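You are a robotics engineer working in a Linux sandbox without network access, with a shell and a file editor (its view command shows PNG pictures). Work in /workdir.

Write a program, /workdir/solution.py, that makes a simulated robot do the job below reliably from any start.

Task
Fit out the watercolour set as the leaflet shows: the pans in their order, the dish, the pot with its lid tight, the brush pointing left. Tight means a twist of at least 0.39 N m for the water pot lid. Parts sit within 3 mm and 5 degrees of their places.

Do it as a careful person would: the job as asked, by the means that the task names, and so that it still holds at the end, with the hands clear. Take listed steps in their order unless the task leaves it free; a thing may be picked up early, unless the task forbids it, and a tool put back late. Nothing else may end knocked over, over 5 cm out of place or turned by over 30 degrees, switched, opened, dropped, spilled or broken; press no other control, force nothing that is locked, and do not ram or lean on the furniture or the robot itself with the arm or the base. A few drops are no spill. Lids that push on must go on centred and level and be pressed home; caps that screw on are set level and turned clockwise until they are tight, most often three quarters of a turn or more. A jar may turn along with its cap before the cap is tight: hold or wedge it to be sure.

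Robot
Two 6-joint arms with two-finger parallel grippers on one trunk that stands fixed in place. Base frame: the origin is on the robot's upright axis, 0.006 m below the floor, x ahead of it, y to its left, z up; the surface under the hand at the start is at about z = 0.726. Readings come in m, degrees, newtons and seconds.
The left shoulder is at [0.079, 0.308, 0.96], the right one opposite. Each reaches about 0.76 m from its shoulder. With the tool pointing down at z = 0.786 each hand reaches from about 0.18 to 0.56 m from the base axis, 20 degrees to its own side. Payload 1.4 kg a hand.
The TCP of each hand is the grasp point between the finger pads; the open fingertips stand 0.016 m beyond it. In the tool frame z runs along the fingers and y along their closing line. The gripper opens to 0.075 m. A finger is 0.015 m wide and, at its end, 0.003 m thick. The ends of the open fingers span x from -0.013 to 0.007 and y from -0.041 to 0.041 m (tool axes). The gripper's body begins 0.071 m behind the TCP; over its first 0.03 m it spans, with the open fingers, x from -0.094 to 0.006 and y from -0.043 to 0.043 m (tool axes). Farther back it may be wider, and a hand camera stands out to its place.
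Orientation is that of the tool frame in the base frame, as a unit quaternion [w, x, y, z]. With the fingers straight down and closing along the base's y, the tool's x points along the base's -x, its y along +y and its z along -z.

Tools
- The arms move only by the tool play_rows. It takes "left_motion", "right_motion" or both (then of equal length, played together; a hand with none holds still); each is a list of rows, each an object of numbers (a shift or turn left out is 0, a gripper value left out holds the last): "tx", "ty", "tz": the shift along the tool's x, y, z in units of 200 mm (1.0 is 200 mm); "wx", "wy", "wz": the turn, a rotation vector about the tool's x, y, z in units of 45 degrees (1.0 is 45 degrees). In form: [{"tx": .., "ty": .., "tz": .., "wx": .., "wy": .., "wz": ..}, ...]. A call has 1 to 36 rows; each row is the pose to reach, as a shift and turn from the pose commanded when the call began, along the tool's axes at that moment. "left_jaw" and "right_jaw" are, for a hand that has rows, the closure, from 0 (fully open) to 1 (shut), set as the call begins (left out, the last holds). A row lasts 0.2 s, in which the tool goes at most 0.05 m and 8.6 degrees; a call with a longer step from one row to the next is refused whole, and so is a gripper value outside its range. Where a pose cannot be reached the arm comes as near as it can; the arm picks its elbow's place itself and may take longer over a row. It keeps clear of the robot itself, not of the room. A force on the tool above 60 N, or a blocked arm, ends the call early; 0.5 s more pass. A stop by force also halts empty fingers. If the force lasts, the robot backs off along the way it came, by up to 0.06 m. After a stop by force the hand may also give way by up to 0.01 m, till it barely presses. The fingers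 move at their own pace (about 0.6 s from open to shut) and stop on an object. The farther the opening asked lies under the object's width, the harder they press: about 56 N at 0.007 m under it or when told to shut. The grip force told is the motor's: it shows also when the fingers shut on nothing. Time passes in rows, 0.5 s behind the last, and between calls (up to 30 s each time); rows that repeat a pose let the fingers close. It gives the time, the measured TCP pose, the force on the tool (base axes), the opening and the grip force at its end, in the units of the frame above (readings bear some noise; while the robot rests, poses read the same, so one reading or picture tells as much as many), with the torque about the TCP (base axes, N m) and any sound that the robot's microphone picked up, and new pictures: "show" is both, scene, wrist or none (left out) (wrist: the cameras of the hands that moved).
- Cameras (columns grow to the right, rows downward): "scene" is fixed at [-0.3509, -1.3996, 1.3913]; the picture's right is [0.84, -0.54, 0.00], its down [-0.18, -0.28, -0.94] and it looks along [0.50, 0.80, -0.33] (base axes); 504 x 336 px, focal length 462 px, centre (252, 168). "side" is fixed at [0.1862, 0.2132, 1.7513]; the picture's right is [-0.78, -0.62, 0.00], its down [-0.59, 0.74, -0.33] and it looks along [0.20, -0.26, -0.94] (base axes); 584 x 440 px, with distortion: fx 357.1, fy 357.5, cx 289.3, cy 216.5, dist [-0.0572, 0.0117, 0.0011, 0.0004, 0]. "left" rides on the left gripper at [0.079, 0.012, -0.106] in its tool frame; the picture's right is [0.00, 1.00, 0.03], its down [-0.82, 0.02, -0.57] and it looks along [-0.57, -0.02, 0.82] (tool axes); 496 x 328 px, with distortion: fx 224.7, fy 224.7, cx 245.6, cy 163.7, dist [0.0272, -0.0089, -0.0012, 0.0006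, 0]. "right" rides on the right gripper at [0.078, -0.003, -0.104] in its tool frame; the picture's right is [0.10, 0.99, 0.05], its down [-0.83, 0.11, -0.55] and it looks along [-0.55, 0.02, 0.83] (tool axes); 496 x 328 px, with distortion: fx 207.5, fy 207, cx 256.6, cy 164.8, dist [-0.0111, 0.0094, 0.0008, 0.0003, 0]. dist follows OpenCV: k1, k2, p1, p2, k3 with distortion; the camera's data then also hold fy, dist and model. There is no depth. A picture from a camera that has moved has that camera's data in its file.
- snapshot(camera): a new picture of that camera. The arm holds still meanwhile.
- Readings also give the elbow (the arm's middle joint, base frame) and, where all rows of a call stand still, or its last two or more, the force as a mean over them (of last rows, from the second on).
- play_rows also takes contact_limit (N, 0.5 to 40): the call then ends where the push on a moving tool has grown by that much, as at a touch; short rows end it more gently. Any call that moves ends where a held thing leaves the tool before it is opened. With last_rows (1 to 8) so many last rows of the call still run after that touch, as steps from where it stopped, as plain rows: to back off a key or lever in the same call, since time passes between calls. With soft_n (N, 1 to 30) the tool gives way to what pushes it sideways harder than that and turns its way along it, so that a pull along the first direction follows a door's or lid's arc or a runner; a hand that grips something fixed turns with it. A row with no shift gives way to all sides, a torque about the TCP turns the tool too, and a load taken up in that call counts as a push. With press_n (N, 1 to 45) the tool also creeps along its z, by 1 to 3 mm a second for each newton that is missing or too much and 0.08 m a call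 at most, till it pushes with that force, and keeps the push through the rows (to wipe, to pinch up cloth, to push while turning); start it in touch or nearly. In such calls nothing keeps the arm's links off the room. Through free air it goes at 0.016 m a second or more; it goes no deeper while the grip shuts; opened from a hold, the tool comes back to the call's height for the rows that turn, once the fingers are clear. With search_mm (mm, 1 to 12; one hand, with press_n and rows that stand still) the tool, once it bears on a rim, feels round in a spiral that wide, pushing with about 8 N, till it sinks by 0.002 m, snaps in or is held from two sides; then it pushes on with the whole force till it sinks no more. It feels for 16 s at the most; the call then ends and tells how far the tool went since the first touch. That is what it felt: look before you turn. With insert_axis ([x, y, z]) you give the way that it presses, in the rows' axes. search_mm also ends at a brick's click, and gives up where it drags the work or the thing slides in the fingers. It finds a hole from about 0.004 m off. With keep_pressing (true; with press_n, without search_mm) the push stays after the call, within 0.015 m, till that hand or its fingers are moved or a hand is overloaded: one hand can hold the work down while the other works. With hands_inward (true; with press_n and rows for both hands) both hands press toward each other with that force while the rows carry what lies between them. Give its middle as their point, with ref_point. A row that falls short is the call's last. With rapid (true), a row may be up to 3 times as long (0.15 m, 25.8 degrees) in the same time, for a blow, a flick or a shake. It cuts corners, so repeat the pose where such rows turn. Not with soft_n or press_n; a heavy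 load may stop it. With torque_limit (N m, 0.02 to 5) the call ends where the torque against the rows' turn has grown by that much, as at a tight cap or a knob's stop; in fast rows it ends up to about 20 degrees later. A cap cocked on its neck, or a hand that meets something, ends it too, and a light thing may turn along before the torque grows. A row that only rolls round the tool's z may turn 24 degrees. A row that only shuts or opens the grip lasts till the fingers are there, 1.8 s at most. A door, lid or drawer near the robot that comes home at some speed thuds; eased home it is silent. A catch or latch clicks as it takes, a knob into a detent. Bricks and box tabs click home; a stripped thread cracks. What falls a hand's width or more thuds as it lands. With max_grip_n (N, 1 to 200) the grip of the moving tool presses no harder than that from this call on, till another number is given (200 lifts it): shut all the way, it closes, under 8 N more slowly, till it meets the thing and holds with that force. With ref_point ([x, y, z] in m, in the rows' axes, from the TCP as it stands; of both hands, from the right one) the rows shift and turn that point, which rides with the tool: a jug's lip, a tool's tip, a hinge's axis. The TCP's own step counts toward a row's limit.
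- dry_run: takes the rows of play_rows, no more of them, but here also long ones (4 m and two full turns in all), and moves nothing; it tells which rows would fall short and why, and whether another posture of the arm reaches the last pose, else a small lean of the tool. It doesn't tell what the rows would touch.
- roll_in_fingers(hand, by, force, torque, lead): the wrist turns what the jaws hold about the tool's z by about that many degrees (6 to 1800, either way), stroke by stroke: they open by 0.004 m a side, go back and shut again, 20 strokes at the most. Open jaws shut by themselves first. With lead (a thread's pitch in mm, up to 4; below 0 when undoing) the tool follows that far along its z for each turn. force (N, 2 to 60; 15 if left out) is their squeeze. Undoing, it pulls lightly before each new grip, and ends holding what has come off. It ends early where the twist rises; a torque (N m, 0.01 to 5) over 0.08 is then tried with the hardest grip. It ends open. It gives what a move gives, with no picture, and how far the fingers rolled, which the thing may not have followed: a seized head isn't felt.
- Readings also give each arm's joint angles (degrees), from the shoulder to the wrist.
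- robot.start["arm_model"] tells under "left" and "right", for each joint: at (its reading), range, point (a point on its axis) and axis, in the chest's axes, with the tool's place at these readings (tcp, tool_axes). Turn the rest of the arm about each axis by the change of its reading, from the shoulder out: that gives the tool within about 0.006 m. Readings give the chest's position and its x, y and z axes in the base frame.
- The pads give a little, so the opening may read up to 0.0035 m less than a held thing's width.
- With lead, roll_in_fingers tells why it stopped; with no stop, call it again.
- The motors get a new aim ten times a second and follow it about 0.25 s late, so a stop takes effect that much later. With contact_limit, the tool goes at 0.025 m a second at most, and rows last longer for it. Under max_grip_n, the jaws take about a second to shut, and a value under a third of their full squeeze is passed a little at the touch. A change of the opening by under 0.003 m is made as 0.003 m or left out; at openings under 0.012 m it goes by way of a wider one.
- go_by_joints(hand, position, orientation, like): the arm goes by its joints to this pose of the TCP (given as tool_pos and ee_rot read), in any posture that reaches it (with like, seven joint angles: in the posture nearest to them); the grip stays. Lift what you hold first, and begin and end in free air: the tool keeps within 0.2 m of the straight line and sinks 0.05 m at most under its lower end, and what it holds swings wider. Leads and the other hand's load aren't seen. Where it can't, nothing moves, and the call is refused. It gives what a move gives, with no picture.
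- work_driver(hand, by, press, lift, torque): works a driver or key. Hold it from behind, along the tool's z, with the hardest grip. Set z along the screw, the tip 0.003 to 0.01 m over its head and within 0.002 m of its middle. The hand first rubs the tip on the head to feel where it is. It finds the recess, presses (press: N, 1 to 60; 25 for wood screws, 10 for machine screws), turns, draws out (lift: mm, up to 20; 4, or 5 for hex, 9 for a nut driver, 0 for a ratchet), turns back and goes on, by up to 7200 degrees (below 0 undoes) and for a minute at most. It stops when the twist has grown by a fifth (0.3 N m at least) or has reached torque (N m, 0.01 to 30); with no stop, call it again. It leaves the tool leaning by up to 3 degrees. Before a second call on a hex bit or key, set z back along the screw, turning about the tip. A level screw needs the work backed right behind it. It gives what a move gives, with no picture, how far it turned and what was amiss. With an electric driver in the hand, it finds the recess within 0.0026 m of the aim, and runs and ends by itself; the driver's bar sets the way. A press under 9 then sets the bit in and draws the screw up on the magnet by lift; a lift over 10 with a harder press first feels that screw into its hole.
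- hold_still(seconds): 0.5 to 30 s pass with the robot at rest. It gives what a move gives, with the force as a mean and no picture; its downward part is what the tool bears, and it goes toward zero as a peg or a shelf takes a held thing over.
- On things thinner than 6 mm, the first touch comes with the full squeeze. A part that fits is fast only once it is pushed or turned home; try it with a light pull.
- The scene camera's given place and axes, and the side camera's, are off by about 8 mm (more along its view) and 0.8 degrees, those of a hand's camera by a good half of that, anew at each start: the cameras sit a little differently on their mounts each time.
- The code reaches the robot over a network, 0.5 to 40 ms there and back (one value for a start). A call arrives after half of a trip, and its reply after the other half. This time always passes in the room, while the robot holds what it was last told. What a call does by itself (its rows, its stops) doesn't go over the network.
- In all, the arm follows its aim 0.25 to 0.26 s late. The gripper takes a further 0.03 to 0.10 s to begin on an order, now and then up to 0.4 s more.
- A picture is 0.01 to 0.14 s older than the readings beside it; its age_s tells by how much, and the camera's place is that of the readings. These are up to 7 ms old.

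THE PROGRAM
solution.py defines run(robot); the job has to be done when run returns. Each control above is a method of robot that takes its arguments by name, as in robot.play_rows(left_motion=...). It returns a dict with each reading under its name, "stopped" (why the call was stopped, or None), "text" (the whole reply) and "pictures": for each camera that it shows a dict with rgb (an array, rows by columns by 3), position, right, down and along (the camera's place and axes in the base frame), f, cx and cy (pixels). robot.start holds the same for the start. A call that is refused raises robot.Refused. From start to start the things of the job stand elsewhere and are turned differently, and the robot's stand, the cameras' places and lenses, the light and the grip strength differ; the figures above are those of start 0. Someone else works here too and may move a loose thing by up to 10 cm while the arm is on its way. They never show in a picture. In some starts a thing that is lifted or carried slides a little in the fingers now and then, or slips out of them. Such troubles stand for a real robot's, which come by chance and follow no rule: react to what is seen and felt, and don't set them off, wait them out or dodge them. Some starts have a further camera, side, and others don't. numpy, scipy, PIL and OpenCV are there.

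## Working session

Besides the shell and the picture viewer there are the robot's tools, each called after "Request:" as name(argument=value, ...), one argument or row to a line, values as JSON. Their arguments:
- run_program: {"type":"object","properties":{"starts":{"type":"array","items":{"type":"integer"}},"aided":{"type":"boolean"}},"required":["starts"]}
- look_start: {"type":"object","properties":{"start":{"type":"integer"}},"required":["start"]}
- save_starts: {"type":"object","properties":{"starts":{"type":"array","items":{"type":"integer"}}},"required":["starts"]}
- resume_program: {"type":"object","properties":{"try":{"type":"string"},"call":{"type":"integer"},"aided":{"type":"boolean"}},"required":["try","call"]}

Start 0 reads:
time: 0.0
left_tool_pos: [0.2896, 0.4134, 0.9546]
left_ee_rot: [-0.005, -0.004, 1.0, 0.003]
left_contact_force: [0.9, 0.3, 0.3]
left_ft_torque: [0.03, 0.03, 0.01]
left_finger_gap: 0.0751
left_finger_force: 0.1
left_joint angles: [-22.3, 6.0, 0.0, 104.2, 70.3, 90.5, -21.9]
left_elbow: [0.1041, 0.3182, 1.223]
right_tool_pos: [0.3452, -0.2749, 0.9571]
right_ee_rot: [0.003, -0.004, 1.0, 0.004]
right_contact_force: [-0.2, -0.9, 0.4]
right_ft_torque: [0.0, 0.02, -0.03]
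right_finger_gap: 0.0751
right_finger_force: 0.0
right_joint angles: [4.2, 12.5, 0.0, 95.8, 71.3, 89.6, 3.8]
right_elbow: [0.1371, -0.294, 1.2181]
chest position: [-0.0, 0.0, 0.9598]
chest axes: [[1.0, -0.0004, 0.0], [0.0004, 1.0, 0.0], [0.0, 0.0, 1.0]]
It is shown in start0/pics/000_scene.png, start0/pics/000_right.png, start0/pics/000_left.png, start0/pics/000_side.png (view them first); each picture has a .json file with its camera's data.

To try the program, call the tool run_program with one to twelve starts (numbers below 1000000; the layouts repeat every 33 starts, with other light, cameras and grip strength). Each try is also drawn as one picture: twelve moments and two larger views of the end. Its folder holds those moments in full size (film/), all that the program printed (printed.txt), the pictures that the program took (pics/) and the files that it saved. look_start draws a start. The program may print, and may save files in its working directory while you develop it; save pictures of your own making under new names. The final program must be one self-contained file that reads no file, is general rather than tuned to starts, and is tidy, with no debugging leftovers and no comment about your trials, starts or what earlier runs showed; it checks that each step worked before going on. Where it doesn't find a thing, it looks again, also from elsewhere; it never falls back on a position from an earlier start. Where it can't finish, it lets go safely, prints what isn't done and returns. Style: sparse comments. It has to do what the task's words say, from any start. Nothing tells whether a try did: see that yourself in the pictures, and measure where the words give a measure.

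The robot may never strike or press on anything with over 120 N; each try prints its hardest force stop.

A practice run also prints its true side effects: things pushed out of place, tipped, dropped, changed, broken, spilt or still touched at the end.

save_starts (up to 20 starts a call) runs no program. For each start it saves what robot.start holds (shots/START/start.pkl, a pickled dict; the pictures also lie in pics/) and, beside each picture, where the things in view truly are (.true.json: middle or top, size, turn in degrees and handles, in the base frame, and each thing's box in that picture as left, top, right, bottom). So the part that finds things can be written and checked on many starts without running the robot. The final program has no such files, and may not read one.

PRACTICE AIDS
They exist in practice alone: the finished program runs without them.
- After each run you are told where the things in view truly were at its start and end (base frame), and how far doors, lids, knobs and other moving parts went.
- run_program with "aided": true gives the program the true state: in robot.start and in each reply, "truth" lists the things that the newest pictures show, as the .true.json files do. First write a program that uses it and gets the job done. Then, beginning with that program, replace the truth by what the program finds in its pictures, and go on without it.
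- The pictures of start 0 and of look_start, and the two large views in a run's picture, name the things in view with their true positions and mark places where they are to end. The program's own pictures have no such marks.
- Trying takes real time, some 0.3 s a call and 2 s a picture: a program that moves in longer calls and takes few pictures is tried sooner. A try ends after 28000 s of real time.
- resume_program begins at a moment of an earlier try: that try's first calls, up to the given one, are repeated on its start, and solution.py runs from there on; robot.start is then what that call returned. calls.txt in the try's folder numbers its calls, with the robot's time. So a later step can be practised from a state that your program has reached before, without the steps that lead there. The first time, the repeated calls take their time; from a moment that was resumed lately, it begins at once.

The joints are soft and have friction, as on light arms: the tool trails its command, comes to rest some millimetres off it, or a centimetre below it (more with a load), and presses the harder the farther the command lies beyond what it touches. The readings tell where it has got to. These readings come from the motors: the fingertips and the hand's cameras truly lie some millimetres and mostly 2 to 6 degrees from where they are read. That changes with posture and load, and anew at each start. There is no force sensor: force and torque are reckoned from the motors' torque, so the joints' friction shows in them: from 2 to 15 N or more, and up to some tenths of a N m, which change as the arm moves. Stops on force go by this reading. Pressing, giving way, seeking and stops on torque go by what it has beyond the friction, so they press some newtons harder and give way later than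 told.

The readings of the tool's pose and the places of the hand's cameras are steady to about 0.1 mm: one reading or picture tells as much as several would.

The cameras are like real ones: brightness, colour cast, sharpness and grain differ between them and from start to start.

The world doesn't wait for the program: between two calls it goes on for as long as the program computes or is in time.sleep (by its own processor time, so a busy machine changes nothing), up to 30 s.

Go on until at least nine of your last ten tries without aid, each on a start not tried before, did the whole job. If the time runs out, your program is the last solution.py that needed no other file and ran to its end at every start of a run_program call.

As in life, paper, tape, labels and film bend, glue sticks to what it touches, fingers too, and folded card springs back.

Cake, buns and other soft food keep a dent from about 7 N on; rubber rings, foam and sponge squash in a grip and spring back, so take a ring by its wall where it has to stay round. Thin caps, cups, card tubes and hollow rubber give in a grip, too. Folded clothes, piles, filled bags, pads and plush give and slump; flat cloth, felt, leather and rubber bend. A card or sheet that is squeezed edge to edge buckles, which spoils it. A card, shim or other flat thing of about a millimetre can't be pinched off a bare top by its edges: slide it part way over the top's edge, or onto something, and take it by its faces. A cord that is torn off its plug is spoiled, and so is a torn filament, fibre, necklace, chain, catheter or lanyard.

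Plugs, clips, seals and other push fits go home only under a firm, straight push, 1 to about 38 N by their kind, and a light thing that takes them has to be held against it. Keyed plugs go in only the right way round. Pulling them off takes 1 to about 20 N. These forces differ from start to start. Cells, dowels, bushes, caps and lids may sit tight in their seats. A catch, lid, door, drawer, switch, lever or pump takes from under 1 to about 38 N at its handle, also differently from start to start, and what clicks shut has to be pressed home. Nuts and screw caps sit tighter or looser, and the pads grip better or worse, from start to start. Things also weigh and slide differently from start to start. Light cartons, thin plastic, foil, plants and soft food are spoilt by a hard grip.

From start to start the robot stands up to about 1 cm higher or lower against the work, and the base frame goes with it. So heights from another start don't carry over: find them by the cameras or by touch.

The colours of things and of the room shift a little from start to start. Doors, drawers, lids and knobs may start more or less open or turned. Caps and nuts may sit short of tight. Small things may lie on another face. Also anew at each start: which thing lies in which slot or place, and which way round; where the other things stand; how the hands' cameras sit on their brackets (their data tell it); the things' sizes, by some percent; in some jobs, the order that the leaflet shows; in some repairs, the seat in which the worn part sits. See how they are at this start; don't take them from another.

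```bash
cd /workdir; ls -laR . | head -50; cat start0/pics/*.json; nproc; free -g; python3 -c "import cv2, scipy, numpy; print(cv2.__version__, scipy.__version__, numpy.__version__)"; pip list 2>/dev/null
```

```text
.:
total 16
drwxr-xr-x  4 agent agent 4096 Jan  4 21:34 .
drwxr-xr-x 22 root  root  4096 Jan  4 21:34 ..
drwxr-xr-x  2 agent agent 4096 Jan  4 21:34 pics
drwxr-xr-x  3 agent agent 4096 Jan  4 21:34 start0

./pics:
total 8
drwxr-xr-x 2 agent agent 4096 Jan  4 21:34 .
drwxr-xr-x 4 agent agent 4096 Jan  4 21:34 ..

./start0:
total 12
drwxr-xr-x 3 agent agent 4096 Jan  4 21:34 .
drwxr-xr-x 4 agent agent 4096 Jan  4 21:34 ..
drwxr-xr-x 2 agent agent 4096 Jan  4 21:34 pics

./start0/pics:
total 1228
drwxr-xr-x 2 agent agent   4096 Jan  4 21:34 .
drwxr-xr-x 3 agent agent   4096 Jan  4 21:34 ..
-rw-r--r-- 1 agent agent    277 Jan  1  1970 000_left.json
-rw-r--r-- 1 agent agent 219418 Jan  1  1970 000_left.png
-rw-r--r-- 1 agent agent    277 Jan  1  1970 000_right.json
-rw-r--r-- 1 agent agent 255062 Jan  1  1970 000_right.png
-rw-r--r-- 1 agent agent    198 Jan  1  1970 000_scene.json
-rw-r--r-- 1 agent agent 328219 Jan  1  1970 000_scene.png
-rw-r--r-- 1 agent agent    274 Jan  1  1970 000_side.json
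-rw-r--r-- 1 agent agent 419511 Jan  1  1970 000_side.png
{"position": [0.2125, 0.4238, 1.0619], "right": [-0.0111, 0.9997, -0.0206], "down": [0.8246, 0.0207, 0.5654], "along": [0.5657, -0.0107, -0.8246], "f": 224.7, "cx": 245.6, "cy": 163.7, "fy": 224.7, "dist": [0.0272, -0.0089, -0.0012, 0.0006, 0], "model": "radial", "age_s": 0.1}{"position": [0.2667, -0.2783, 1.0599], "right": [-0.1061, 0.9936, -0.0394], "down": [0.8237, 0.1099, 0.5562], "along": [0.557, 0.0265, -0.8301], "f": 207.5, "cx": 256.6, "cy": 164.8, "fy": 207.0, "dist": [-0.0111, 0.0094, 0.0008, 0.0003, 0], "model": "radial", "age_s": 0.097}{"position": [-0.3509, -1.3996, 1.3913], "right": [0.8449, -0.535, 0.0], "down": [-0.1782, -0.2814, -0.9429], "along": [0.5045, 0.7966, -0.333], "f": 461.6, "cx": 252.0, "cy": 168.0, "age_s": 0.099}{"position": [0.1862, 0.2132, 1.7513], "right": [-0.7846, -0.62, 0.0], "down": [-0.5851, 0.7405, -0.3306], "along": [0.205, -0.2594, -0.9438], "f": 357.1, "cx": 289.3, "cy": 216.5, "fy": 357.5, "dist": [-0.0572, 0.0117, 0.0011, 0.0004, 0], "model": "radial", "age_s": 0.104}2
               total        used        free      shared  buff/cache   available
Mem:               3           0           3           0           0           3
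Swap:              0           0           0
4.12.0 1.16.1 2.3.5
```

View /workdir/start0/pics/000_scene.png

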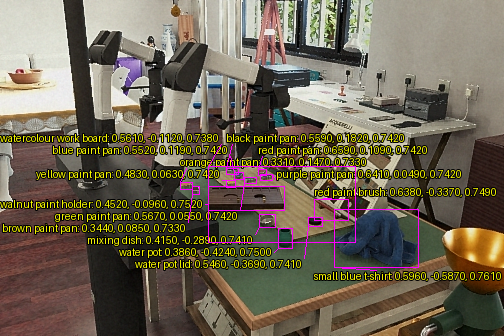

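View /workdir/start0/pics/000_right.png

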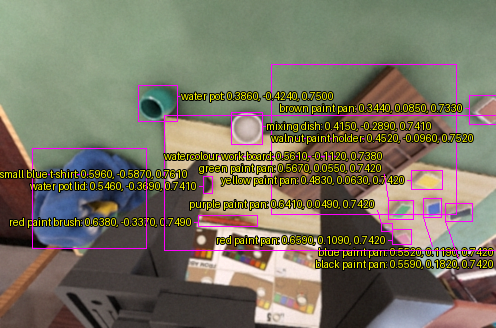

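View /workdir/start0/pics/000_left.png

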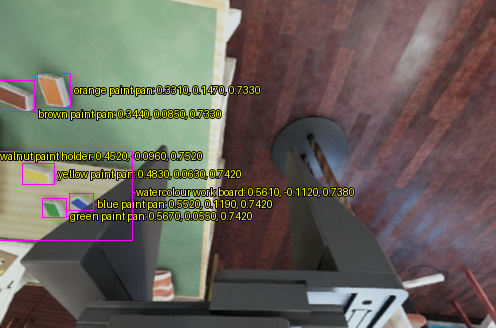

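View /workdir/start0/pics/000_side.png

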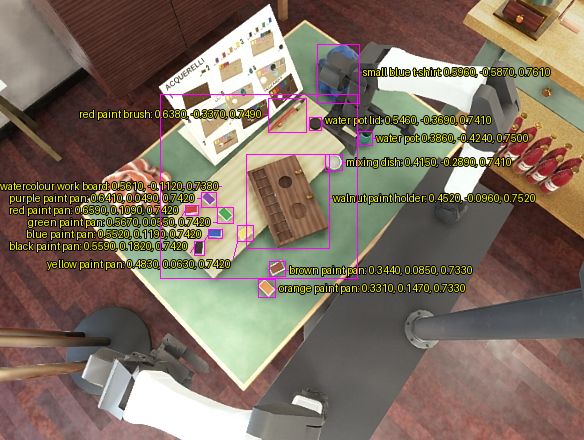

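Request:
save_starts(
  starts=[0,1,2,3,4,5,6,7,8,9,10,11],
)

```text
shots/0: start.pkl, pics/000_scene.true.json, pics/000_right.true.json, pics/000_left.true.json, pics/000_side.true.json
shots/1: start.pkl, pics/000_scene.true.json, pics/000_right.true.json, pics/000_left.true.json, pics/000_side.true.json
shots/2: start.pkl, pics/000_scene.true.json, pics/000_right.true.json, pics/000_left.true.json, pics/000_side.true.json
shots/3: start.pkl, pics/000_scene.true.json, pics/000_right.true.json, pics/000_left.true.json, pics/000_side.true.json
shots/4: start.pkl, pics/000_scene.true.json, pics/000_right.true.json, pics/000_left.true.json, pics/000_side.true.json
shots/5: start.pkl, pics/000_scene.true.json, pics/000_right.true.json, pics/000_left.true.json, pics/000_side.true.json
shots/6: start.pkl, pics/000_scene.true.json, pics/000_right.true.json, pics/000_left.true.json, pics/000_side.true.json
shots/7: start.pkl, pics/000_scene.true.json, pics/000_right.true.json, pics/000_left.true.json, pics/000_side.true.json
shots/8: start.pkl, pics/000_scene.true.json, pics/000_right.true.json, pics/000_left.true.json, pics/000_side.true.json
shots/9: start.pkl, pics/000_scene.true.json, pics/000_right.true.json, pics/000_left.true.json, pics/000_side.true.json
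shots/10: start.pkl, pics/000_scene.true.json, pics/000_right.true.json, pics/000_left.true.json, pics/000_side.true.json
shots/11: start.pkl, pics/000_scene.true.json, pics/000_right.true.json, pics/000_left.true.json, pics/000_side.true.json
```

```bash
cd /workdir; ls shots/0 shots/0/pics; cat shots/0/pics/000_side.true.json; echo; python3 -c "
import pickle
d=pickle.load(open('shots/0/start.pkl','rb'))
for k,v in d.items():
    if k=='pictures':
        for c,p in v.items(): print(c,{a:(b if a!='rgb' else b.shape) for a,b in p.items()})
    else: print(k,repr(v))
"
```

```text
shots/0:
pics
start.pkl

shots/0/pics:
000_left.json
000_left.png
000_left.true.json
000_right.json
000_right.png
000_right.true.json
000_scene.json
000_scene.png
000_scene.true.json
000_side.json
000_side.png
000_side.true.json
{"time_s": 0.0, "things": [{"name": "walnut paint holder", "centre": [0.452, -0.096, 0.752], "size": [0.259, 0.163, 0.033], "yaw": -30.0, "tilt": 0, "foot_top_z": [0.735, 0.768], "box": [246, 154, 329, 248]}, {"name": "yellow paint pan", "centre": [0.483, 0.063, 0.742], "size": [0.026, 0.041, 0.013], "yaw": -14.0, "tilt": 0, "foot_top_z": [0.735, 0.748], "box": [237, 225, 253, 241]}, {"name": "orange paint pan", "centre": [0.331, 0.147, 0.733], "size": [0.026, 0.041, 0.013], "yaw": -95.0, "tilt": 0, "foot_top_z": [0.726, 0.74], "box": [258, 279, 275, 297]}, {"name": "red paint pan", "centre": [0.659, 0.109, 0.742], "size": [0.026, 0.041, 0.013], "yaw": 133.0, "tilt": 0, "foot_top_z": [0.735, 0.748], "box": [185, 205, 198, 215]}, {"name": "purple paint pan", "centre": [0.641, 0.049, 0.742], "size": [0.026, 0.041, 0.013], "yaw": 85.0, "tilt": 0, "foot_top_z": [0.735, 0.748], "box": [201, 192, 216, 207]}, {"name": "blue paint pan", "centre": [0.552, 0.119, 0.742], "size":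 [0.026, 0.041, 0.013], "yaw": 126.0, "tilt": 0, "foot_top_z": [0.735, 0.748], "box": [208, 229, 222, 238]}, {"name": "green paint pan", "centre": [0.567, 0.055, 0.742], "size": [0.026, 0.041, 0.013], "yaw": 85.0, "tilt": 0, "foot_top_z": [0.735, 0.748], "box": [217, 207, 233, 223]}, {"name": "brown paint pan", "centre": [0.344, 0.085, 0.733], "size": [0.026, 0.041, 0.013], "yaw": 156.0, "tilt": 0, "foot_top_z": [0.726, 0.74], "box": [269, 261, 285, 276]}, {"name": "black paint pan", "centre": [0.559, 0.182, 0.742], "size": [0.026, 0.041, 0.013], "yaw": 38.0, "tilt": 0, "foot_top_z": [0.735, 0.748], "box": [194, 241, 204, 255]}, {"name": "mixing dish", "centre": [0.415, -0.289, 0.741], "size": [0.05, 0.05, 0.017], "yaw": -68.0, "tilt": 16, "foot_top_z": [0.724, 0.758], "box": [325, 154, 342, 170]}, {"name": "water pot", "centre": [0.386, -0.424, 0.75], "size": [0.041, 0.041, 0.046], "yaw": -176.0, "tilt": 0, "foot_top_z": [0.726, 0.773], "box": [358, 131, 372, 145]}, {"name": "red paint brush", "centre": [0.638, -0.337, 0.749], "size": [0.185, 0.011, 0.011], "yaw": 85.0, "tilt": 0, "foot_top_z": [0.744, 0.755], "box": [268, 98, 306, 132]}, {"name": "water pot lid", "centre": [0.546, -0.369, 0.741], "size": [0.042, 0.042, 0.012], "yaw": 166.0, "tilt": 0, "foot_top_z": [0.735, 0.747], "box": [309, 117, 321, 130]}, {"name": "watercolour work board", "centre": [0.561, -0.112, 0.738], "size": [0.649, 0.241, 0.022], "yaw": -95.0, "tilt": 0, "foot_top_z": [0.726, 0.749], "box": [160, 94, 357, 278]}, {"name": "small blue t-shirt", "centre": [0.596, -0.587, 0.761], "corners": [[0.566, -0.483, 0.732], [0.491, -0.56, 0.74], [0.609, -0.698, 0.735], [0.696, -0.619, 0.728]], "top_z": 0.847, "own_corners": [[0.528, -0.58, 0.728], [0.584, -0.584, 0.728], [0.617, -0.682, 0.728], [0.545,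 -0.5, 0.732]], "lies_open": 0.21, "neck": [0.687, -0.599, 0.728], "box": [317, 44, 359, 103]}]}
stopped None
text 'time: 0.0\nleft_tool_pos: [0.2896, 0.4134, 0.9546]\nleft_ee_rot: [-0.005, -0.004, 1.0, 0.003]\nleft_contact_force: [0.9, 0.3, 0.3]\nleft_ft_torque: [0.03, 0.03, 0.01]\nleft_finger_gap: 0.0751\nleft_finger_force: 0.1\nleft_joint angles: [-22.3, 6.0, 0.0, 104.2, 70.3, 90.5, -21.9]\nleft_elbow: [0.1041, 0.3182, 1.223]\nright_tool_pos: [0.3452, -0.2749, 0.9571]\nright_ee_rot: [0.003, -0.004, 1.0, 0.004]\nright_contact_force: [-0.2, -0.9, 0.4]\nright_ft_torque: [0.0, 0.02, -0.03]\nright_finger_gap: 0.0751\nright_finger_force: 0.0\nright_joint angles: [4.2, 12.5, 0.0, 95.8, 71.3, 89.6, 3.8]\nright_elbow: [0.1371, -0.294, 1.2181]\nchest position: [-0.0, 0.0, 0.9598]\nchest axes: [[1.0, -0.0004, 0.0], [0.0004, 1.0, 0.0], [0.0, 0.0, 1.0]]'
time 0.0
left_tool_pos [0.2896, 0.4134, 0.9546]
left_ee_rot [-0.005, -0.004, 1.0, 0.003]
left_contact_force [0.9, 0.3, 0.3]
left_ft_torque [0.03, 0.03, 0.01]
left_finger_gap 0.0751
left_finger_force 0.1
left_joint angles [-22.3, 6.0, 0.0, 104.2, 70.3, 90.5, -21.9]
left_elbow [0.1041, 0.3182, 1.223]
right_tool_pos [0.3452, -0.2749, 0.9571]
right_ee_rot [0.003, -0.004, 1.0, 0.004]
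right_contact_force [-0.2, -0.9, 0.4]
right_ft_torque [0.0, 0.02, -0.03]
right_finger_gap 0.0751
right_finger_force 0.0
right_joint angles [4.2, 12.5, 0.0, 95.8, 71.3, 89.6, 3.8]
right_elbow [0.1371, -0.294, 1.2181]
chest position [-0.0, 0.0, 0.9598]
chest axes [[1.0, -0.0004, 0.0], [0.0004, 1.0, 0.0], [0.0, 0.0, 1.0]]
scene {'position': array([-0.3509, -1.3996,  1.3913]), 'right': array([ 0.8449, -0.535 ,  0.    ]), 'down': array([-0.1782, -0.2814, -0.9429]), 'along': array([ 0.5045,  0.7966, -0.333 ]), 'f': 461.6, 'cx': 252.0, 'cy': 168.0, 'age_s': 0.099, 'rgb': (336, 504, 3)}
right {'position': array([ 0.2667, -0.2783,  1.0599]), 'right': array([-0.1061,  0.9936, -0.0394]), 'down': array([0.8237, 0.1099, 0.5562]), 'along': array([ 0.557 ,  0.0265, -0.8301]), 'f': 207.5, 'cx': 256.6, 'cy': 164.8, 'fy': 207.0, 'dist': array([-0.0111,  0.0094,  0.0008,  0.0003,  0.    ]), 'model': 'radial', 'age_s': 0.097, 'rgb': (328, 496, 3)}
left {'position': array([0.2125, 0.4238, 1.0619]), 'right': array([-0.0111,  0.9997, -0.0206]), 'down': array([0.8246, 0.0207, 0.5654]), 'along': array([ 0.5657, -0.0107, -0.8246]), 'f': 224.7, 'cx': 245.6, 'cy': 163.7, 'fy': 224.7, 'dist': array([ 0.0272, -0.0089, -0.0012,  0.0006,  0.    ]), 'model': 'radial', 'age_s': 0.1, 'rgb': (328, 496, 3)}
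side {'position': array([0.1862, 0.2132, 1.7513]), 'right': array([-0.7846, -0.62  ,  0.    ]), 'down': array([-0.5851,  0.7405, -0.3306]), 'along': array([ 0.205 , -0.2594, -0.9438]), 'f': 357.1, 'cx': 289.3, 'cy': 216.5, 'fy': 357.5, 'dist': array([-0.0572,  0.0117,  0.0011,  0.0004,  0.    ]), 'model': 'radial', 'age_s': 0.104, 'rgb': (440, 584, 3)}
arm_model {'left': {'at': [-22.35, 5.97, 0.0, 104.18, 70.26, 90.5, -21.85], 'range': [[-148.0, 173.0], [-88.0, 118.0], [0.0, 0.0], [2.0, 175.0], [-88.0, 88.0], [2.0, 178.0], [-118.0, 118.0]], 'point': [[0.06, 0.3, -0.0409], [0.0785, 0.3076, 0.0], [0.0785, 0.3076, 0.0], [0.1039, 0.318, 0.2626], [0.3357, 0.4133, 0.2345], [0.3718, 0.4282, 0.1602], [0.3349, 0.4133, 0.1252]], 'axis': [[0.0, 0.0, -1.0], [-0.3802, 0.9249, 0.0], [0.0, 0.0, 0.0], [-0.3802, 0.9249, 0.0], [-0.3802, 0.9249, 0.0], [0.9249, 0.3802, -0.0072], [0.0099, -0.0054, 0.9999]], 'slides': [False, False, False, False, False, False, False], 'tcp': [0.2896, 0.4137, -0.0054], 'tool_axes': [[-0.9999, -0.0086, 0.0099], [-0.0086, 0.9999, 0.0054], [-0.0099, 0.0054, -0.9999]]}, 'right': {'at': [4.25, 12.55, 0.0, 95.78, 71.35, 89.61, 3.77], 'range': [[-148.0, 173.0], [-88.0, 118.0], [0.0, 0.0], [2.0, 175.0], [-88.0, 88.0], [2.0, 178.0], [-118.0, 118.0]], 'point': [[0.06, -0.3, -0.0409], [0.0799, -0.2985, 0.0], [0.0799, -0.2985, 0.0], [0.1371, -0.2942, 0.2577], [0.3879, -0.2756, 0.2376], [0.4277, -0.2727, 0.1639], [0.3885, -0.2754, 0.1283]], 'axis': [[0.0, 0.0, 1.0], [-0.0741, 0.9973, 0.0], [0.0, 0.0, 0.0], [-0.0741, 0.9973, 0.0], [-0.0741, 0.9973, 0.0], [-0.9972, -0.0741, -0.0058], [0.0053, 0.0073, -1.0]], 'slides': [False, False, False, False, False, False, False], 'tcp': [0.3452, -0.2748, -0.0029], 'tool_axes': [[-1.0, -0.0083, -0.0053], [-0.0084, 0.9999, 0.0073], [0.0053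, 0.0073, -1.0]]}}
```

Request:
save_starts(
  starts=[12,13,14,15,16,17,18,19],
)

```text
shots/12: start.pkl, pics/000_scene.true.json, pics/000_right.true.json, pics/000_left.true.json, pics/000_side.true.json
shots/13: start.pkl, pics/000_scene.true.json, pics/000_right.true.json, pics/000_left.true.json, pics/000_side.true.json
shots/14: start.pkl, pics/000_scene.true.json, pics/000_right.true.json, pics/000_left.true.json, pics/000_side.true.json
shots/15: start.pkl, pics/000_scene.true.json, pics/000_right.true.json, pics/000_left.true.json, pics/000_side.true.json
shots/16: start.pkl, pics/000_scene.true.json, pics/000_right.true.json, pics/000_left.true.json, pics/000_side.true.json
shots/17: start.pkl, pics/000_scene.true.json, pics/000_right.true.json, pics/000_left.true.json, pics/000_side.true.json
shots/18: start.pkl, pics/000_scene.true.json, pics/000_right.true.json, pics/000_left.true.json, pics/000_side.true.json
shots/19: start.pkl, pics/000_scene.true.json, pics/000_right.true.json, pics/000_left.true.json, pics/000_side.true.json
```

```bash
cd /workdir; mkdir -p dev; cat > dev/m.py <<'E'
import pickle, numpy as np, cv2, sys
def load(s): return pickle.load(open(f'/workdir/shots/{s}/start.pkl','rb'))
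def save(n,im): cv2.imwrite(f'/workdir/dev/{n}.png',im[...,::-1] if im.ndim==3 else im)
def grid(ims,c):
    h=max(i.shape[0] for i in ims); w=max(i.shape[1] for i in ims)
    r=(len(ims)+c-1)//c
    o=np.zeros((r*h,c*w,3),np.uint8)
    for k,i in enumerate(ims):
        if i.ndim==2: i=np.dstack([i]*3)
        o[k//c*h:k//c*h+i.shape[0],k%c*w:k%c*w+i.shape[1]]=i
    return o
E
cd dev; python3 -c "
from m import *
print([(s,list(load(s)['pictures'])) for s in range(20)])
im=load(0)['pictures']['side']['rgb']
save('a',cv2.resize(im[0:310,140:400],None,fx=4,fy=4,interpolation=cv2.INTER_CUBIC))
save('b',grid([load(s)['pictures']['side']['rgb'] for s in range(1,10)],3))
save('c',grid([load(s)['pictures']['scene']['rgb'] for s in range(1,10)],3))
"
```

```text
[(0, ['scene', 'right', 'left', 'side']), (1, ['scene', 'right', 'left', 'side']), (2, ['scene', 'right', 'left', 'side']), (3, ['scene', 'right', 'left', 'side']), (4, ['scene', 'right', 'left', 'side']), (5, ['scene', 'right', 'left', 'side']), (6, ['scene', 'right', 'left', 'side']), (7, ['scene', 'right', 'left', 'side']), (8, ['scene', 'right', 'left', 'side']), (9, ['scene', 'right', 'left', 'side']), (10, ['scene', 'right', 'left', 'side']), (11, ['scene', 'right', 'left', 'side']), (12, ['scene', 'right', 'left', 'side']), (13, ['scene', 'right', 'left', 'side']), (14, ['scene', 'right', 'left', 'side']), (15, ['scene', 'right', 'left', 'side']), (16, ['scene', 'right', 'left', 'side']), (17, ['scene', 'right', 'left', 'side']), (18, ['scene', 'right', 'left', 'side']), (19, ['scene', 'right', 'left', 'side'])]
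```

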